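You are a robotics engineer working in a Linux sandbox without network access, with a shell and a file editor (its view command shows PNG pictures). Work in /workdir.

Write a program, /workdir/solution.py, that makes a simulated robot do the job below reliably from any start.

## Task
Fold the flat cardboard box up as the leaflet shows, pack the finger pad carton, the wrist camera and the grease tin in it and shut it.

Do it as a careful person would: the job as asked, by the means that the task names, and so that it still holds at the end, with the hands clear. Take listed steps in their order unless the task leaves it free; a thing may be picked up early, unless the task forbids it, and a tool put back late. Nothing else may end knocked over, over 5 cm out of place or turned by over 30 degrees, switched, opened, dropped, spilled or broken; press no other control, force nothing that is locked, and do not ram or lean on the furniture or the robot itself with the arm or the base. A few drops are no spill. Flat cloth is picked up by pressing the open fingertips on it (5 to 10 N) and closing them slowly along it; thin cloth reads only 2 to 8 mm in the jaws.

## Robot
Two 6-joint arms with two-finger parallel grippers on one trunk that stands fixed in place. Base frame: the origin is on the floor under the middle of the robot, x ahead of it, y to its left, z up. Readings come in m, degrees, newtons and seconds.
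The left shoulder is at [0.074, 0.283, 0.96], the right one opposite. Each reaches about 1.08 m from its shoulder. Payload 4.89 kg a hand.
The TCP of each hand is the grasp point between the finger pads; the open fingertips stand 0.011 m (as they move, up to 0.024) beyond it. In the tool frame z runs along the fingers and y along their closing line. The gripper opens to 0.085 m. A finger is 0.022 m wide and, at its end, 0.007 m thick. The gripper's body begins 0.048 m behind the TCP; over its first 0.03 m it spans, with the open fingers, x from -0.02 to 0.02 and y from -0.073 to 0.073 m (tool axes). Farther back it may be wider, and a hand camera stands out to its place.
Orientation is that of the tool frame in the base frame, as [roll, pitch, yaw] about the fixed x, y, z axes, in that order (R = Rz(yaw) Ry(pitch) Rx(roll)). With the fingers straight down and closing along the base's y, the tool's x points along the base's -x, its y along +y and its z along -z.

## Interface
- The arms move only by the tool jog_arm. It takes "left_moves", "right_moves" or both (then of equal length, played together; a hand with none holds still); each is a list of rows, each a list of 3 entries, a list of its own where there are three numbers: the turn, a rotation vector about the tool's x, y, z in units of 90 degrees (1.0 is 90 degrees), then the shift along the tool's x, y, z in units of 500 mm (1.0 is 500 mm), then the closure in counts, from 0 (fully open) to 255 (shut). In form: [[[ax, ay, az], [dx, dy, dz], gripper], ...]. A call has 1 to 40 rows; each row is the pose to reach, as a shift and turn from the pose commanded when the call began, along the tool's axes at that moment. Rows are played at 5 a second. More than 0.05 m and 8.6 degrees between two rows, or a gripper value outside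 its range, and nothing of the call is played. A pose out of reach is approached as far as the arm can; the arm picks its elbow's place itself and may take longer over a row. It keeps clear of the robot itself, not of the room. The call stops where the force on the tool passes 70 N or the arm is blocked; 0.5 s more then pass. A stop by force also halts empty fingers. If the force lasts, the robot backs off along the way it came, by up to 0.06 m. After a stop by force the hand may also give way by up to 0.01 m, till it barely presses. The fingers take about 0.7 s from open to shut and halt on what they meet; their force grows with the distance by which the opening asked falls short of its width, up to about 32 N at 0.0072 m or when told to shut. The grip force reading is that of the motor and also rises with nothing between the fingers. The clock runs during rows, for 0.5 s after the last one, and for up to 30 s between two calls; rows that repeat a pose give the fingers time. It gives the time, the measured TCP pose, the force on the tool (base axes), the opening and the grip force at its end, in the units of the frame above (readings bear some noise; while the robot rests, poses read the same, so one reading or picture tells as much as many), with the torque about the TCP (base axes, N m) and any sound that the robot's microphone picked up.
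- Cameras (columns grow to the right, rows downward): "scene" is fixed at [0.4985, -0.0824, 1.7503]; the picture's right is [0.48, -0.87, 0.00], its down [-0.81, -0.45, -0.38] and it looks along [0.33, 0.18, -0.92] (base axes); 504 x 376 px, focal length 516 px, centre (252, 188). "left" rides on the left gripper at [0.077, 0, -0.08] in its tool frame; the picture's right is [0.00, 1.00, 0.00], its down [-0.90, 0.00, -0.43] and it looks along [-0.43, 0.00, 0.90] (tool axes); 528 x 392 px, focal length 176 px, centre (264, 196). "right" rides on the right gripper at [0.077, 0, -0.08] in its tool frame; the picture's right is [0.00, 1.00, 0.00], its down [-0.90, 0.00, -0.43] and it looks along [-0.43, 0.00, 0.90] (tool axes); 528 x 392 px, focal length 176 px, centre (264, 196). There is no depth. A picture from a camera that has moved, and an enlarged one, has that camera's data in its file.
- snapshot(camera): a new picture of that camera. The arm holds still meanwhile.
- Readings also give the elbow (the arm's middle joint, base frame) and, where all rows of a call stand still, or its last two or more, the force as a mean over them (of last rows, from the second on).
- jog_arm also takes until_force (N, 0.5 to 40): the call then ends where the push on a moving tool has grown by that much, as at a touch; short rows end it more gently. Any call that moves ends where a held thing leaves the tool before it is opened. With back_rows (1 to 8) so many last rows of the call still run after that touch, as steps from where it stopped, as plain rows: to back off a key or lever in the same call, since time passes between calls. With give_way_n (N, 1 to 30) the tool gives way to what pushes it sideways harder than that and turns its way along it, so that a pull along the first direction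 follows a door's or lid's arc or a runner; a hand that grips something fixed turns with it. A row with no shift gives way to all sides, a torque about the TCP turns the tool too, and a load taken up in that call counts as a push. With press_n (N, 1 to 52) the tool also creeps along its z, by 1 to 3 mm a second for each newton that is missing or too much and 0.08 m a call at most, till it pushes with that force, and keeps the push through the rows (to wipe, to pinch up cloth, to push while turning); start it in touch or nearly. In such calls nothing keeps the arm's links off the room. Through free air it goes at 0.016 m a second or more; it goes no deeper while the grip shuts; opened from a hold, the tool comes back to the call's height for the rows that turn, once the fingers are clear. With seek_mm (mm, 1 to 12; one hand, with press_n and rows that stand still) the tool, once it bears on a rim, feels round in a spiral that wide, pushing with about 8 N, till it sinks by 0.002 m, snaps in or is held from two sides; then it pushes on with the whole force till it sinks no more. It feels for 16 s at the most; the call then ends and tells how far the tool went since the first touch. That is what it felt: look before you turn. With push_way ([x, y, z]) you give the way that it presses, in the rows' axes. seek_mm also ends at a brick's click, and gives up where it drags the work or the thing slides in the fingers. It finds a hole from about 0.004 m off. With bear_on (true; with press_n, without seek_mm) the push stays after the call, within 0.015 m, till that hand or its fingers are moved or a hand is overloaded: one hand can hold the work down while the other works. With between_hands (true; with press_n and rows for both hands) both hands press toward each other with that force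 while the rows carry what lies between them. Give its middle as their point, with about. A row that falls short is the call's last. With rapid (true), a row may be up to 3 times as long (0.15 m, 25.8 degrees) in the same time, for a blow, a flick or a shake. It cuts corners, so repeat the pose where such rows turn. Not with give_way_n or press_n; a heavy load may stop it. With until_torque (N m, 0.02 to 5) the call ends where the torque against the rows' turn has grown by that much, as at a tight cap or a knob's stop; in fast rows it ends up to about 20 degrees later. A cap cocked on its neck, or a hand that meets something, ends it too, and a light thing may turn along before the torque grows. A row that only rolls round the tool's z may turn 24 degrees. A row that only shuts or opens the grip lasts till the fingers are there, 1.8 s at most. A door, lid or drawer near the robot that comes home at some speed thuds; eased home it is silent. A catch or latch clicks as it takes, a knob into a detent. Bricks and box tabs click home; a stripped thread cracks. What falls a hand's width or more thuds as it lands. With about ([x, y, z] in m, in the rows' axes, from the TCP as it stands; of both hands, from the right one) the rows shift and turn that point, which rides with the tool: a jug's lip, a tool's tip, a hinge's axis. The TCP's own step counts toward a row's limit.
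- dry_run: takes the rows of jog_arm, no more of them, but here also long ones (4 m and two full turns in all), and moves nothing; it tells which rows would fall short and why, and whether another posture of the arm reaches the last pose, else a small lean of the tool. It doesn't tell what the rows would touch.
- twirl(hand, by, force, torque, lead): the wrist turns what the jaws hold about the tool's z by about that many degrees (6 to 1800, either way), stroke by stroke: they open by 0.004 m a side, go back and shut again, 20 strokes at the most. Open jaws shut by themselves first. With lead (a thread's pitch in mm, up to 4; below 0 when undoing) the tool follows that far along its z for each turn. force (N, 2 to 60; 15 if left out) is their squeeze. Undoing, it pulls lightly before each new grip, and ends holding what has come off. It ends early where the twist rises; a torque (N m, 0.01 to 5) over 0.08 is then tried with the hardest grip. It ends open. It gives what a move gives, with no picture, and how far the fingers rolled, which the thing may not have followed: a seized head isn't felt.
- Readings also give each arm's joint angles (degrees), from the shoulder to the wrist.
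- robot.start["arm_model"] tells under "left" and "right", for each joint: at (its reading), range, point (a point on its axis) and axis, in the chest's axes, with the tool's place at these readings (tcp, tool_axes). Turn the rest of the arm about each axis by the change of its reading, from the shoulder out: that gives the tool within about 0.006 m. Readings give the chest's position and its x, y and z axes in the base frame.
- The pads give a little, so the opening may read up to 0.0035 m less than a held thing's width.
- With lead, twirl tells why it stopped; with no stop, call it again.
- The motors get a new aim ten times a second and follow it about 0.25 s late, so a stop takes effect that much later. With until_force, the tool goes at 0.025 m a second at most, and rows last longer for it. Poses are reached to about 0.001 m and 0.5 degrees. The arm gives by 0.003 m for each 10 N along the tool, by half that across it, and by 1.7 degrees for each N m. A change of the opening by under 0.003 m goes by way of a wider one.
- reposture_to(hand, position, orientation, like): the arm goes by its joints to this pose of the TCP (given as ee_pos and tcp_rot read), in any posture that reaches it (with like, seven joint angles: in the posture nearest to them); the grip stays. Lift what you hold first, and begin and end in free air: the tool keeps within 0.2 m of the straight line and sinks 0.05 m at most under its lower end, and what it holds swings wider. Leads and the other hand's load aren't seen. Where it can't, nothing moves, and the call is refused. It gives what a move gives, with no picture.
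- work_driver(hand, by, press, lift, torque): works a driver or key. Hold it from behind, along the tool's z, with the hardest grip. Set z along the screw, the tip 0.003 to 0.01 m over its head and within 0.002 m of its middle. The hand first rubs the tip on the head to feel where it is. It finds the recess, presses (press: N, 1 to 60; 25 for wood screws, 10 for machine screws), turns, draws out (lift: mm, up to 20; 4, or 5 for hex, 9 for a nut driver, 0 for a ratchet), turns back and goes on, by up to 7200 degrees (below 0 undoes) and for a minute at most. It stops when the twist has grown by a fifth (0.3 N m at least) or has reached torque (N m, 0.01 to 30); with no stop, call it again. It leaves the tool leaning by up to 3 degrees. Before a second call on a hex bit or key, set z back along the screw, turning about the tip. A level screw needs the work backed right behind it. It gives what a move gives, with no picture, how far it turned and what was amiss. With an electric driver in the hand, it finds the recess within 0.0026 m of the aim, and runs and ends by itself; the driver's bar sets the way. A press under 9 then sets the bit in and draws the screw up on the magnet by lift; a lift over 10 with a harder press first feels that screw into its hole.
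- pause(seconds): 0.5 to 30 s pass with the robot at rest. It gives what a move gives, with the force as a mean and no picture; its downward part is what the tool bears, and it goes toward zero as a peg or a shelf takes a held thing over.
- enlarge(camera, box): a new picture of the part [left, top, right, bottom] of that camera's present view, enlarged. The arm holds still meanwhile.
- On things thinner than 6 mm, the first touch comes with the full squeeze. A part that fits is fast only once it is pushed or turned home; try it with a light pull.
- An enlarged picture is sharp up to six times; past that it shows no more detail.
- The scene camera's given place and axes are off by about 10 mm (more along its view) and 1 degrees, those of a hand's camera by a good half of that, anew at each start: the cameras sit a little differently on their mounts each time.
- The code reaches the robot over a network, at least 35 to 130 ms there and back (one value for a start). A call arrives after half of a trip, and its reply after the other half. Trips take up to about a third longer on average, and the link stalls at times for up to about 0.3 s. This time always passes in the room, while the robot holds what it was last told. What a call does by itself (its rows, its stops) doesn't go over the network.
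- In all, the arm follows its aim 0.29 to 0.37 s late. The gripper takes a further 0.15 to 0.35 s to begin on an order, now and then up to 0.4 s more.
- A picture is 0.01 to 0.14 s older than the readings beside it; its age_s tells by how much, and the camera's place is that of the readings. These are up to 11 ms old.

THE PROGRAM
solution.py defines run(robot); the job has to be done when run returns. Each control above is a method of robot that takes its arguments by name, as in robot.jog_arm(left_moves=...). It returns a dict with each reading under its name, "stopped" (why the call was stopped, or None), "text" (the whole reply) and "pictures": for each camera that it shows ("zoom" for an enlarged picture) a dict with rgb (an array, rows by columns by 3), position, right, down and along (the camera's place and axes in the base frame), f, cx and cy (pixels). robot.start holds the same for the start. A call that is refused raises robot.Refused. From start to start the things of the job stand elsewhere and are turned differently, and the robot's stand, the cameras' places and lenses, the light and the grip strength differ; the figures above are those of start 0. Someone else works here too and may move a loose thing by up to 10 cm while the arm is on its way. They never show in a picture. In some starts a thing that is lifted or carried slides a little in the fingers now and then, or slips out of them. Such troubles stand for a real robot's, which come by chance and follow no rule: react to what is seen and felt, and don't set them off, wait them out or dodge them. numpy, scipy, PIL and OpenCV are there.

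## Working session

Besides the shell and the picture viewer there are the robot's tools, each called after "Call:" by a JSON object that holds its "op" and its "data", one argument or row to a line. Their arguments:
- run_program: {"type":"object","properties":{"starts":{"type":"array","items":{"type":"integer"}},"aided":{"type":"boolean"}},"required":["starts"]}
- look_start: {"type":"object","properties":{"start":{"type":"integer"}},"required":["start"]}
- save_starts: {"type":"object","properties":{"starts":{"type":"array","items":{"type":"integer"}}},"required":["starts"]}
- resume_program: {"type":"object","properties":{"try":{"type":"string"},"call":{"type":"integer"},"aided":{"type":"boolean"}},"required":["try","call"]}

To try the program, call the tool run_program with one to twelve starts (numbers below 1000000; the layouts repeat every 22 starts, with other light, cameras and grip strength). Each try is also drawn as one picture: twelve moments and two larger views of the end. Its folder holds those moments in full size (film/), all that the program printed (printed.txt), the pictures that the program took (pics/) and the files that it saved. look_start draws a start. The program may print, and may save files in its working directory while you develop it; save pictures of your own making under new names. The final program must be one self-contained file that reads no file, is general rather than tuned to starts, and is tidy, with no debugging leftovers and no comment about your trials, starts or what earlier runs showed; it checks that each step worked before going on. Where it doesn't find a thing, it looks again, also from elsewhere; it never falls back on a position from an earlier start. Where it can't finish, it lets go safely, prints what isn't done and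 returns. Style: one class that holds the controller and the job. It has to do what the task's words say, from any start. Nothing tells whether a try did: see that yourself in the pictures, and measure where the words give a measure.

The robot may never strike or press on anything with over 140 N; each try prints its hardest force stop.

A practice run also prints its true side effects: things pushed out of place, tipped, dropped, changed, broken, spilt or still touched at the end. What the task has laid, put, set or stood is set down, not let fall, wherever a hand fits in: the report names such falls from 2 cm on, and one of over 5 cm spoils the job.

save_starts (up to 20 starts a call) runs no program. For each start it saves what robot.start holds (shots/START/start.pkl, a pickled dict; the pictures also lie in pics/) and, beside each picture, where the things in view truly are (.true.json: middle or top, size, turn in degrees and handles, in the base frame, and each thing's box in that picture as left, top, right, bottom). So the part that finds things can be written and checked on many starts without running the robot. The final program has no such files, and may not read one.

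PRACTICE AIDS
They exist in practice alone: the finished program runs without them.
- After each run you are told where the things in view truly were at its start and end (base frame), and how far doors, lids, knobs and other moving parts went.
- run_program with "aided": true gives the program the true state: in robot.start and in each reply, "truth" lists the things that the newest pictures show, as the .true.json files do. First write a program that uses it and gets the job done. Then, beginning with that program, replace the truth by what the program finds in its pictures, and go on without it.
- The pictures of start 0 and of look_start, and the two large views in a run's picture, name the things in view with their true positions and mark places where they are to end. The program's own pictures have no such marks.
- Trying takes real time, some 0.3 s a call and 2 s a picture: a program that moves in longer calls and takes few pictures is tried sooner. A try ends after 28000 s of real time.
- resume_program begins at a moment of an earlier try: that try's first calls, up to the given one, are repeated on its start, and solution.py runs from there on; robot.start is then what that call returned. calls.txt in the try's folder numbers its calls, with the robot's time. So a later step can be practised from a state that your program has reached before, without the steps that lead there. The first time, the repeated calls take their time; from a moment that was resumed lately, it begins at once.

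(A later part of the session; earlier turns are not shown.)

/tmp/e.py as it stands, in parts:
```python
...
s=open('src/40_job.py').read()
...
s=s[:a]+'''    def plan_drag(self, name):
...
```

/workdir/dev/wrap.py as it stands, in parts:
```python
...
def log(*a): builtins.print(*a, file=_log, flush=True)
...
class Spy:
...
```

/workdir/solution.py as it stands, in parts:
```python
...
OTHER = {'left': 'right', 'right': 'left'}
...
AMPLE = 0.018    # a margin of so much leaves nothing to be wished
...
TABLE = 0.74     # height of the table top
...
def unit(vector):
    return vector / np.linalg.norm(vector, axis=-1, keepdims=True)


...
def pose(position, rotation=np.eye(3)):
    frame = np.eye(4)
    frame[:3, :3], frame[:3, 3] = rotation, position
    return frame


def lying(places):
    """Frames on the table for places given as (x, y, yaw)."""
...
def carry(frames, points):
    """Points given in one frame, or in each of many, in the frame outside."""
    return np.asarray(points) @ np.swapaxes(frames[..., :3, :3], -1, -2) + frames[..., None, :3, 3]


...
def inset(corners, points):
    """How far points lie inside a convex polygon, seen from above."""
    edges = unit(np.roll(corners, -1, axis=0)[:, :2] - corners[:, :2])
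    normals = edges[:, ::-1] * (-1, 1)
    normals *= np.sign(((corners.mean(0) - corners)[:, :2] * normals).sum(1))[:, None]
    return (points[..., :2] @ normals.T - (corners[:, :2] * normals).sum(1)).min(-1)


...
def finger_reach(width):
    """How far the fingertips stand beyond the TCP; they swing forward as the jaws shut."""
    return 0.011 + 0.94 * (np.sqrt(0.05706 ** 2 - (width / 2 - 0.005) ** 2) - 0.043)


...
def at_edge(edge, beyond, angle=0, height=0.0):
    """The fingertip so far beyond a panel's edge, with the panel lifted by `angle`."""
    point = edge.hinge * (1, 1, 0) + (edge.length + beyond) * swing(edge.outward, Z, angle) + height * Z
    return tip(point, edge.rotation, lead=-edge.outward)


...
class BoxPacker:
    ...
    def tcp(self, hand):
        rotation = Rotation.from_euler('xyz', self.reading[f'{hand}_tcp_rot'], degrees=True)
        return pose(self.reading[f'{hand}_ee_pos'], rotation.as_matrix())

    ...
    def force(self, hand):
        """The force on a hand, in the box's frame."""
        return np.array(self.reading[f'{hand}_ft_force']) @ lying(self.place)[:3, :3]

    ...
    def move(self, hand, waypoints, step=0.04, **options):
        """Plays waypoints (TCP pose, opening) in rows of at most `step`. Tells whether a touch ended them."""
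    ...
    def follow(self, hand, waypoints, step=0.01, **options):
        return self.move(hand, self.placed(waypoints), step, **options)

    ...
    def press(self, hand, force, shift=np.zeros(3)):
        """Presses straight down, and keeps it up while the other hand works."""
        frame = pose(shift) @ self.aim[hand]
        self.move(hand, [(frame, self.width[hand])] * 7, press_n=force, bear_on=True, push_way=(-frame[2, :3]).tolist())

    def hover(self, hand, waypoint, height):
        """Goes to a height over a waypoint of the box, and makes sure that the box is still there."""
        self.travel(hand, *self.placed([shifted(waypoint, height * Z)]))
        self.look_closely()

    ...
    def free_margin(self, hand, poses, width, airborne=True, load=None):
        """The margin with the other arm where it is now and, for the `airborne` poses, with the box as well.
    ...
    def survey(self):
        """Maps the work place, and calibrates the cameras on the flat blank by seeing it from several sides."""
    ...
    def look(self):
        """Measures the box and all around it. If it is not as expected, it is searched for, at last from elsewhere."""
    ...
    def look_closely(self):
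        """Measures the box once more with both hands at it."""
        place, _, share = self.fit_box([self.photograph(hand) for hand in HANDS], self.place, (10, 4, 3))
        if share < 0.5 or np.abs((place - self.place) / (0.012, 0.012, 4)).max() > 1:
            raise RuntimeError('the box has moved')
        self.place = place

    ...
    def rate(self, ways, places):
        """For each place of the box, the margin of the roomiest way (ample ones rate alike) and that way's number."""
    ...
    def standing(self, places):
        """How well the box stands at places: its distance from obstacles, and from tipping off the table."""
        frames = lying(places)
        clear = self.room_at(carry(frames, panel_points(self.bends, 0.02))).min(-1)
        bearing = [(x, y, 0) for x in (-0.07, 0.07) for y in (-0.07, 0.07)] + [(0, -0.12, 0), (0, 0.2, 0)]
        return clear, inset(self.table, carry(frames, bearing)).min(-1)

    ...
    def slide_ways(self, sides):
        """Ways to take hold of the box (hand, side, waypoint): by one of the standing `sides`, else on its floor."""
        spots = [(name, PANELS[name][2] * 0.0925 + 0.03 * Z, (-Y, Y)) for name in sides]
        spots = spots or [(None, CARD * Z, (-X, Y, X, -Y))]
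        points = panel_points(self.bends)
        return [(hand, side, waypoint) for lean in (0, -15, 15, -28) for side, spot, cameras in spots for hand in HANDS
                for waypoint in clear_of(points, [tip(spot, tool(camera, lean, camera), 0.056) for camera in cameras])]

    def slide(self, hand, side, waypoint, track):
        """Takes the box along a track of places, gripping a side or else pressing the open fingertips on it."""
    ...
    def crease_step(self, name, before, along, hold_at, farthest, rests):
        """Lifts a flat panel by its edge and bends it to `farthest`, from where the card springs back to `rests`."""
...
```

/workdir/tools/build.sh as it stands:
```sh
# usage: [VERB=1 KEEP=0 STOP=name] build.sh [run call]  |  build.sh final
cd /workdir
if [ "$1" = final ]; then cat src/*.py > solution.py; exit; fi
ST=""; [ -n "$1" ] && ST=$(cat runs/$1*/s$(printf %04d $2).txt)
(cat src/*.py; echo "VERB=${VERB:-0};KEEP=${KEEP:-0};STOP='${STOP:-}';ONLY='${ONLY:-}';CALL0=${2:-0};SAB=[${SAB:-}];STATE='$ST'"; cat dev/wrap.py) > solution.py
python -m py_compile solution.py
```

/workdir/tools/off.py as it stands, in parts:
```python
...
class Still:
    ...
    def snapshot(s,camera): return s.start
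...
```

```bash
cd /workdir && sed -n 354,366p runs/040_start118/calls.txt; echo; sed -n 368,380p runs/045_start295/calls.txt; grep -n -A22 "def lift_edge" runs/045_start295/solution.py | head -30; grep -n -A12 "^shutting" runs/032_start13/log.txt | cut -c1-160 | head -40
```

```text
354 780.0 s jog_arm
355 782.1 s jog_arm
356 784.6 s jog_arm
357 786.2 s jog_arm
358 787.1 s jog_arm
359 787.2 s snapshot
360 787.3 s snapshot
361 789.5 s jog_arm
362 790.9 s jog_arm
363 792.6 s jog_arm
364 794.3 s jog_arm
365 798.1 s jog_arm
366 801.2 s jog_arm

368 817.6 s jog_arm
369 820.1 s jog_arm
370 821.8 s jog_arm
371 822.6 s jog_arm
372 822.7 s snapshot
373 822.8 s snapshot
374 825.0 s jog_arm
375 827.0 s jog_arm
376 828.1 s jog_arm
377 829.8 s jog_arm
378 831.6 s jog_arm
379 835.6 s jog_arm
380 839.7 s jog_arm
1244:    def lift_edge(self, hand, edge, name, angle):
1245-        """Pushes a fingertip against the edge of a flat panel, and carries it up by friction."""
1246-        self.hover(hand, at_edge(edge, 0.008), 0.035)
1247-        self.follow(hand, [at_edge(edge, 0.008, height=0.005)] * 2)
1248-        height, bite = 0.0006, 0.005  # if the finger does not feel the table, it may still have to pass over its edge
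1249-        if self.follow(hand, [at_edge(edge, 0.008, height=-0.0015)], 0.001, until_force=3):
1250-            height = self.tcp(hand)[2, 3] - finger_reach(0) - TABLE - 0.0006
1251-            if height > 0.0012:
1252-                raise RuntimeError('the finger came down on the card')
1253-        else:
1254-            self.follow(hand, [at_edge(edge, 0.01, height=0.003), at_edge(edge, 0.008, height=height)])
1255-        self.expect({name: 0.4 * angle})
1256-        self.follow(hand, [at_edge(edge, -bite, height=height)], 0.003)
1257-        lack = 10 - self.force(hand) @ edge.outward
1258-        if lack > 1.5:
1259-            bite += min(lack / 2700, 0.004)
1260-            self.follow(hand, [at_edge(edge, -bite, height=height)], 0.003)
1261-        arc = [at_edge(edge, -bite, a, height) for a in range(2, angle + 1, 2)]
1262-        self.follow(hand, arc[:28])
1263-        caught = self.force(hand) @ edge.outward > 2.5
1264-        away = at_edge(edge, 0.013, height=(edge.length - bite) * np.sin(np.radians(angle)))
1265-        self.follow(hand, arc[28:] + [away], 0.008)
1266-        if not caught:
144:shutting the lid #557 t=1268
145-  way left 18
146-  hold right [-0.5 -0.6  9.2]
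147-  close 0.93 [1.  2.8 0.3] moved [0.1 1.7 0.1]
148-   #568 ['stops so far: 1, the hardest at 70 N', 'stopped in row 8 (right hand): the force on the tool passed its limit at 70 N (the reading']
149-!! shutting the lid: stopped in row 8 (right hand): the force on the tool passed its limit at 70 N (the readings are from after the stop); the commanded pos
150-   #569 ['stops so far: 1, the hardest at 70 N']
151-   #570 ['stops so far: 1, the hardest at 70 N']
152-   #571 ['stops so far: 1, the hardest at 70 N']
153-   #572 ['stops so far: 1, the hardest at 70 N']
154-  look #575 0.96 [0.5 1.2 0.3] bw=12(9) 
155-raising the lid #575 t=1302
156-  way left -7
--
178:shutting the lid #596 t=1355
179-  way left 18
180-   #597 ['stops so far: 1, the hardest at 70 N']
181-   #598 ['stops so far: 1, the hardest at 70 N']
182-   #599 ['stops so far: 1, the hardest at 70 N']
183-   #600 ['stops so far: 1, the hardest at 70 N']
184-   #601 ['stops so far: 1, the hardest at 70 N']
185-  hold right [ 0.9 -2.7  8.8]
186-   #602 ['stops so far: 1, the hardest at 70 N']
187-   #603 ['stops so far: 1, the hardest at 70 N']
188-   #604 ['stops so far: 1, the hardest at 70 N']
189-  close 0.88 [0.3 2.6 0.3] moved [-0.5  1.4  0.1]
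190-   #607 ['stops so far: 1, the hardest at 70 N']
```

```bash
cd /workdir && grep -rhoE "(limit|hardest) at [0-9]+ N" runs/*/log.txt runs/*/printed.txt | sort | uniq -c; grep -rlE "(limit|hardest) at [0-9]+ N" runs/*/log.txt runs/*/printed.txt; ls runs | grep -E "^04[26]|^050" | tr '\n' ' '; echo; cat runs/04[26]_*/printed.txt runs/050_*/printed.txt | cut -c1-90 | sort | uniq -c | sort -rn; cat tools/fake.py; nproc; free -g
```

```text
     44 hardest at 70 N
     13 limit at 70 N
runs/032_start13/log.txt
runs/040_start118/log.txt
runs/043_start233/log.txt
runs/045_start295/log.txt
runs/032_start13/printed.txt
runs/040_start118/printed.txt
runs/043_start233/printed.txt
runs/045_start295/printed.txt
runs/050_start368/printed.txt
042_start220 042_start221 042_start222 042_start223 042_start224 042_start225 042_start226 042_start231 042_start233 042_start238 042_start240 042_start241 046_start330 046_start332 046_start333 046_start335 046_start336 046_start338 046_start339 046_start340 046_start341 046_start343 046_start344 046_start345 050_start343 050_start353 050_start356 050_start359 050_start364 050_start365 050_start368 050_start369 050_start370 050_start371 050_start372 050_start373 
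     34 The box is folded, packed and shut.
      8 packing the grease tin: no hand can get at the grease tin
      2 packing the grease tin: the grease tin is not between the fingers
      2 packing the finger pad carton: the finger pad carton is not between the fingers
      1 squaring the far side: the box has moved
      1 shutting the lid: stopped in row 2 (right hand): the force on the tool passed its limit at
      1 folding the flap: stopped in row 5 (left hand): the force on the tool passed its limit at 
      1 Stopped: the cameras do not agree on where the box is. Not done: folding, packing and shut
      1 Stopped: packing the grease tin fails again and again. Not done: packing the grease tin, s
"kinematic dry run of the whole job on a saved start: checks the planner"
import sys;sys.path.insert(0,'/workdir/tools')
from off import *
from scipy.spatial.transform import Rotation as Rot
S=load();np.set_printoptions(precision=3,suppress=True,linewidth=200)
class Fake(S.BoxPacker):
    def move(s,h,wps,step=.04,**o):
        last=s.aim[h];P=[]
        for f,w in wps: P+=S.glide(last,f,max(step,.02));last=f
        m,balls=s.margin(h,np.array(P),s.width[h]);g=S.gap(*balls,*s.body(S.OTHER[h])).min()
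        s.worst=np.minimum(s.worst,[m.min(),g])
        s.aim[h],s.width[h]=wps[-1];s.astray=[h]+[o for o in s.astray if o!=h];r=s.reading=dict(s.reading)
        r[h+'_ee_pos']=last[:3,3];r[h+'_tcp_rot']=Rot.from_matrix(last[:3,:3]).as_euler('xyz',degrees=True);r[h+'_opening']=wps[-1][1];r[h+'_grip_force']=20
        s.clicks+=2*('press_n' in o);s.n+=1
        return sys._getframe(2).f_code.co_name in('touch','click_tabs') or o.get('until_force')==2
    def force(s,h): return s.push+50*S.Z
    def lift_edge(s,h,e,n,a): s.push=10*e.outward;super().lift_edge(h,e,n,a)
    def fold_ear(s,h,o,p,n): super().fold_ear(h,o,p,n);s.bends[n.split()[0]+' side']=72
    def rate(s,w,p):
        r=super().rate(w,p);s.rated=r[0][0] if len(p) else 0;return r
    def look(s,changed=()):
        for h in s.astray: s.lift_clear(h)
        for h in s.astray*2: s.stand_back(h)
        if s.astray: s.log.append('NOSTAND%s'%s.astray)
        s.map_room()
    def look_closely(s): pass
    def check_held(s,*a): pass
    def plan_drag(s,n):
        r=s.dp=super().plan_drag(n);s.log.append('(%s %d %s)'%(r[0][0],np.degrees(np.arccos(-r[1][2,2])),(r[2]*1e3).round()));return r
    def drag(s,n): super().drag(n);s.things[n]=s.things[n]+.3*s.dp[2]
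    def set_down(s,h,n,f): super().set_down(h,n,f);g=f@np.linalg.inv(s.cp.grasp);s.things[n]=np.array([*g[:2,3],np.degrees(np.arctan2(g[1,0],g[0,0]))])
    def photograph(s,c): return None if s.room is not None else super().photograph(c)
    def search_thing(s,v,n,m,span):
        if v[0] is not None: return super().search_thing(v,n,m,span)
        return (s.things[n].copy() if s.things[n] is not None else np.append(m,0)),1
    def survey(s):
        f='/tmp/sv%d.pkl'%s.start_n
        if not os.path.exists(f): s.map_all(s.find_blank());pickle.dump({k:getattr(s,k) for k in('place','things','table','easel','ball','clutter')},open(f,'wb'))
        s.__dict__.update(pickle.load(open(f,'rb')))
        for n,p in s.things.items():
            if p is None: t=truth(s.start_n)[n];p=s.things[n]=np.array([*t['centre'][:2],t['yaw']])
            s.clutter[np.linalg.norm(S.GRID[...,:2]-p[:2],axis=-1)<S.THINGS[n][0][0]/2+.025]=0
        s.map_room();s.look()
    def slide(s,h,n,w,t): s.log.append('[slide %s%s %s]'%(h[0],n and n[0],((t[-1]-t[0])*[100,100,1]).round().astype(int)));super().slide(h,n,w,t)
    def plan_carry(s,n):
        r=s.cp=super().plan_carry(n)
        if r is None: s.log.append('DRAG');return r
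        s.log.append('(%s %d %d %s)'%(r[0][0],np.degrees(np.arccos(-r.grasp[2,2])),r.load.span*1e3,(r.drop[:2,3]*1e3).round().astype(int)));return r
    def make_room(s,steps):
        a=super().make_room(steps);s.log.append(''.join(w[0] for w in steps[0][0].split() if w!='the')+':'+a.args[0][0]+'%d'%(s.rated*1e3));return a
    def attempt(s,steps):
        s.worst=np.ones(2)
        if s.tries[steps[0].name]>3: raise RuntimeError('x: enough')
        super().attempt(steps)
        if s.worst[0]<-.004 or s.worst[1]<-.004: s.log.append('!%s'%(s.worst*1e3).round())
if __name__=='__main__':
  for n in map(int,sys.argv[1:]):
    r=Still(n);r.Refused=KeyboardInterrupt;b=Fake(r);b.log=[];b.start_n=n;b.n=0;b.worst=np.ones(2);t=time.time()
    S.print=lambda m:b.log.append('<'+m.split(': ')[1][:40]+'>') if 'is folded' not in m else None
    b.run();print(n,' '.join(b.log),b.n,'%ds'%(time.time()-t),flush=True)
2
               total        used        free      shared  buff/cache   available
Mem:               3           0           3           0           0           3
Swap:              0           0           0
```

```bash
cd /workdir && cat > dev/e_flap.py <<'EOF'


# ---- experiment: the approach to the flap's edge, over and over
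class Exp(Dev):
    def at(s, h):
        M = np.linalg.inv(lying(s.place)) @ s.tcp(h)
        return (M[:3, 3] + M[:3, 2] * finger_reach(0)) * 1e3
    def run(s):
        s.survey()
        rng = np.random.default_rng(int(s.place[0] * 1e6))
        step = s.crease_step('flap', {}, 0 * X, (0, .21), 116, {'flap': 59})
        e, f = unit(s.table[1] - s.table[0]), unit(s.table[3] - s.table[0])
        want = rng.uniform(.014, .02)
        for _ in range(2):
            now = (carry(lying(s.place), [(0, .355, 0)])[0] - s.table[0]) @ e
            if abs(now - want) < .003 and s.rate(step.ways, [s.place])[0][0] > .004: break
            places = np.array([s.place + (want - now) * e + k * f for k in (0, -.02, .02, -.04, .04, -.06, .06)])
            m = np.minimum(s.rate(step.ways, places)[0], s.standing(places)[0])
            track = np.linspace(s.place, places[np.argmax(np.minimum(m, .01))], 9)
            slides = s.slide_ways([])
            room = [min(s.free_margin(h, pose(r * Z) @ lying(track) @ fr, w, False).min() for r in (0, .08)) for h, _, (fr, w) in slides]
            s.slide(*slides[np.argmax(np.minimum(room, AMPLE))], track); s.look()
        (m,), (k,) = s.rate(step.ways, [s.place])
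        h, hold, edge0 = step.ways[k][0].args[:3]
        log('way', h, m)
        s.hold(OTHER[h], hold, 40)
        s.hover(h, at_edge(edge0, .008), .035)
        for n in range(N):
            mode = MODES[n % len(MODES)]
            if n % len(MODES) == 0: edge = edge0._replace(hinge=edge0.hinge + X * rng.uniform(-.035, .035))
            ins = inset(s.table, carry(lying(s.place), [edge.hinge + (edge.length + .008) * edge.outward]))[0] * 1e3
            try:
                s.follow(h, [at_edge(edge, .008, height=.005)] * 2)
                felt = s.follow(h, [at_edge(edge, .008, height=-.0015)], .001, until_force=3)
                z0 = s.tcp(h)[2, 3] - finger_reach(0) - TABLE if felt else 0.
                f0 = s.force(h)[2]
                if mode == 0: z = z0 - .0006 if felt else .0006
                else: z = z0 + (.0006, .0006, .001)[mode - 1]
                if mode == 1 or mode == 0 and not felt: s.follow(h, [at_edge(edge, .01, height=.003), at_edge(edge, .008, height=z)])
                elif mode:
                    s.follow(h, [at_edge(edge, .008, height=.005)] * 2); s.aim[h] = s.tcp(h)
                    s.follow(h, [at_edge(edge, .008, height=z)])
                z1, f1 = s.at(h)[2], s.force(h)[2]
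                s.follow(h, [at_edge(edge, -.005, height=z)], .003)
                tag = 'ok'
            except RuntimeError as er:
                tag = 'STOP ' + str(er)[11:17]
            log('T', n, 'mode', mode, 'ins %.0f felt %d z0 %.1f f0 %.1f z1 %.1f f1 %.1f' % (ins, felt, z0 * 1e3, f0, z1, f1), s.at(h), s.force(h), tag)
            if tag != 'ok':
                s.robot.snapshot(camera=h); s.robot.snapshot(camera='scene')
            s.move(h, [(pose(lying(s.place)[:3, :3] @ (.012 * edge.outward + .001 * Z)) @ s.aim[h], 0.), (pose(lying(s.place)[:3, :3] @ (.012 * edge.outward + .009 * Z)) @ s.aim[h], 0.)], .02)
            if tag != 'ok': s.press(OTHER[h], 40)
            if n % 16 == 15:
                s.follow(h, [at_edge(edge0, .008, height=.035)] * 2)
                try: s.look_closely()
                except RuntimeError: pass
def run(robot):
    try: Exp(Spy(robot)).run()
    except Exception: log(traceback.format_exc()); raise
EOF
sh tools/build.sh && (echo "N=64;MODES=[0,1,2,3]"; cat dev/e_flap.py) >> solution.py && python -m py_compile solution.py
```

```text
(no output)
```

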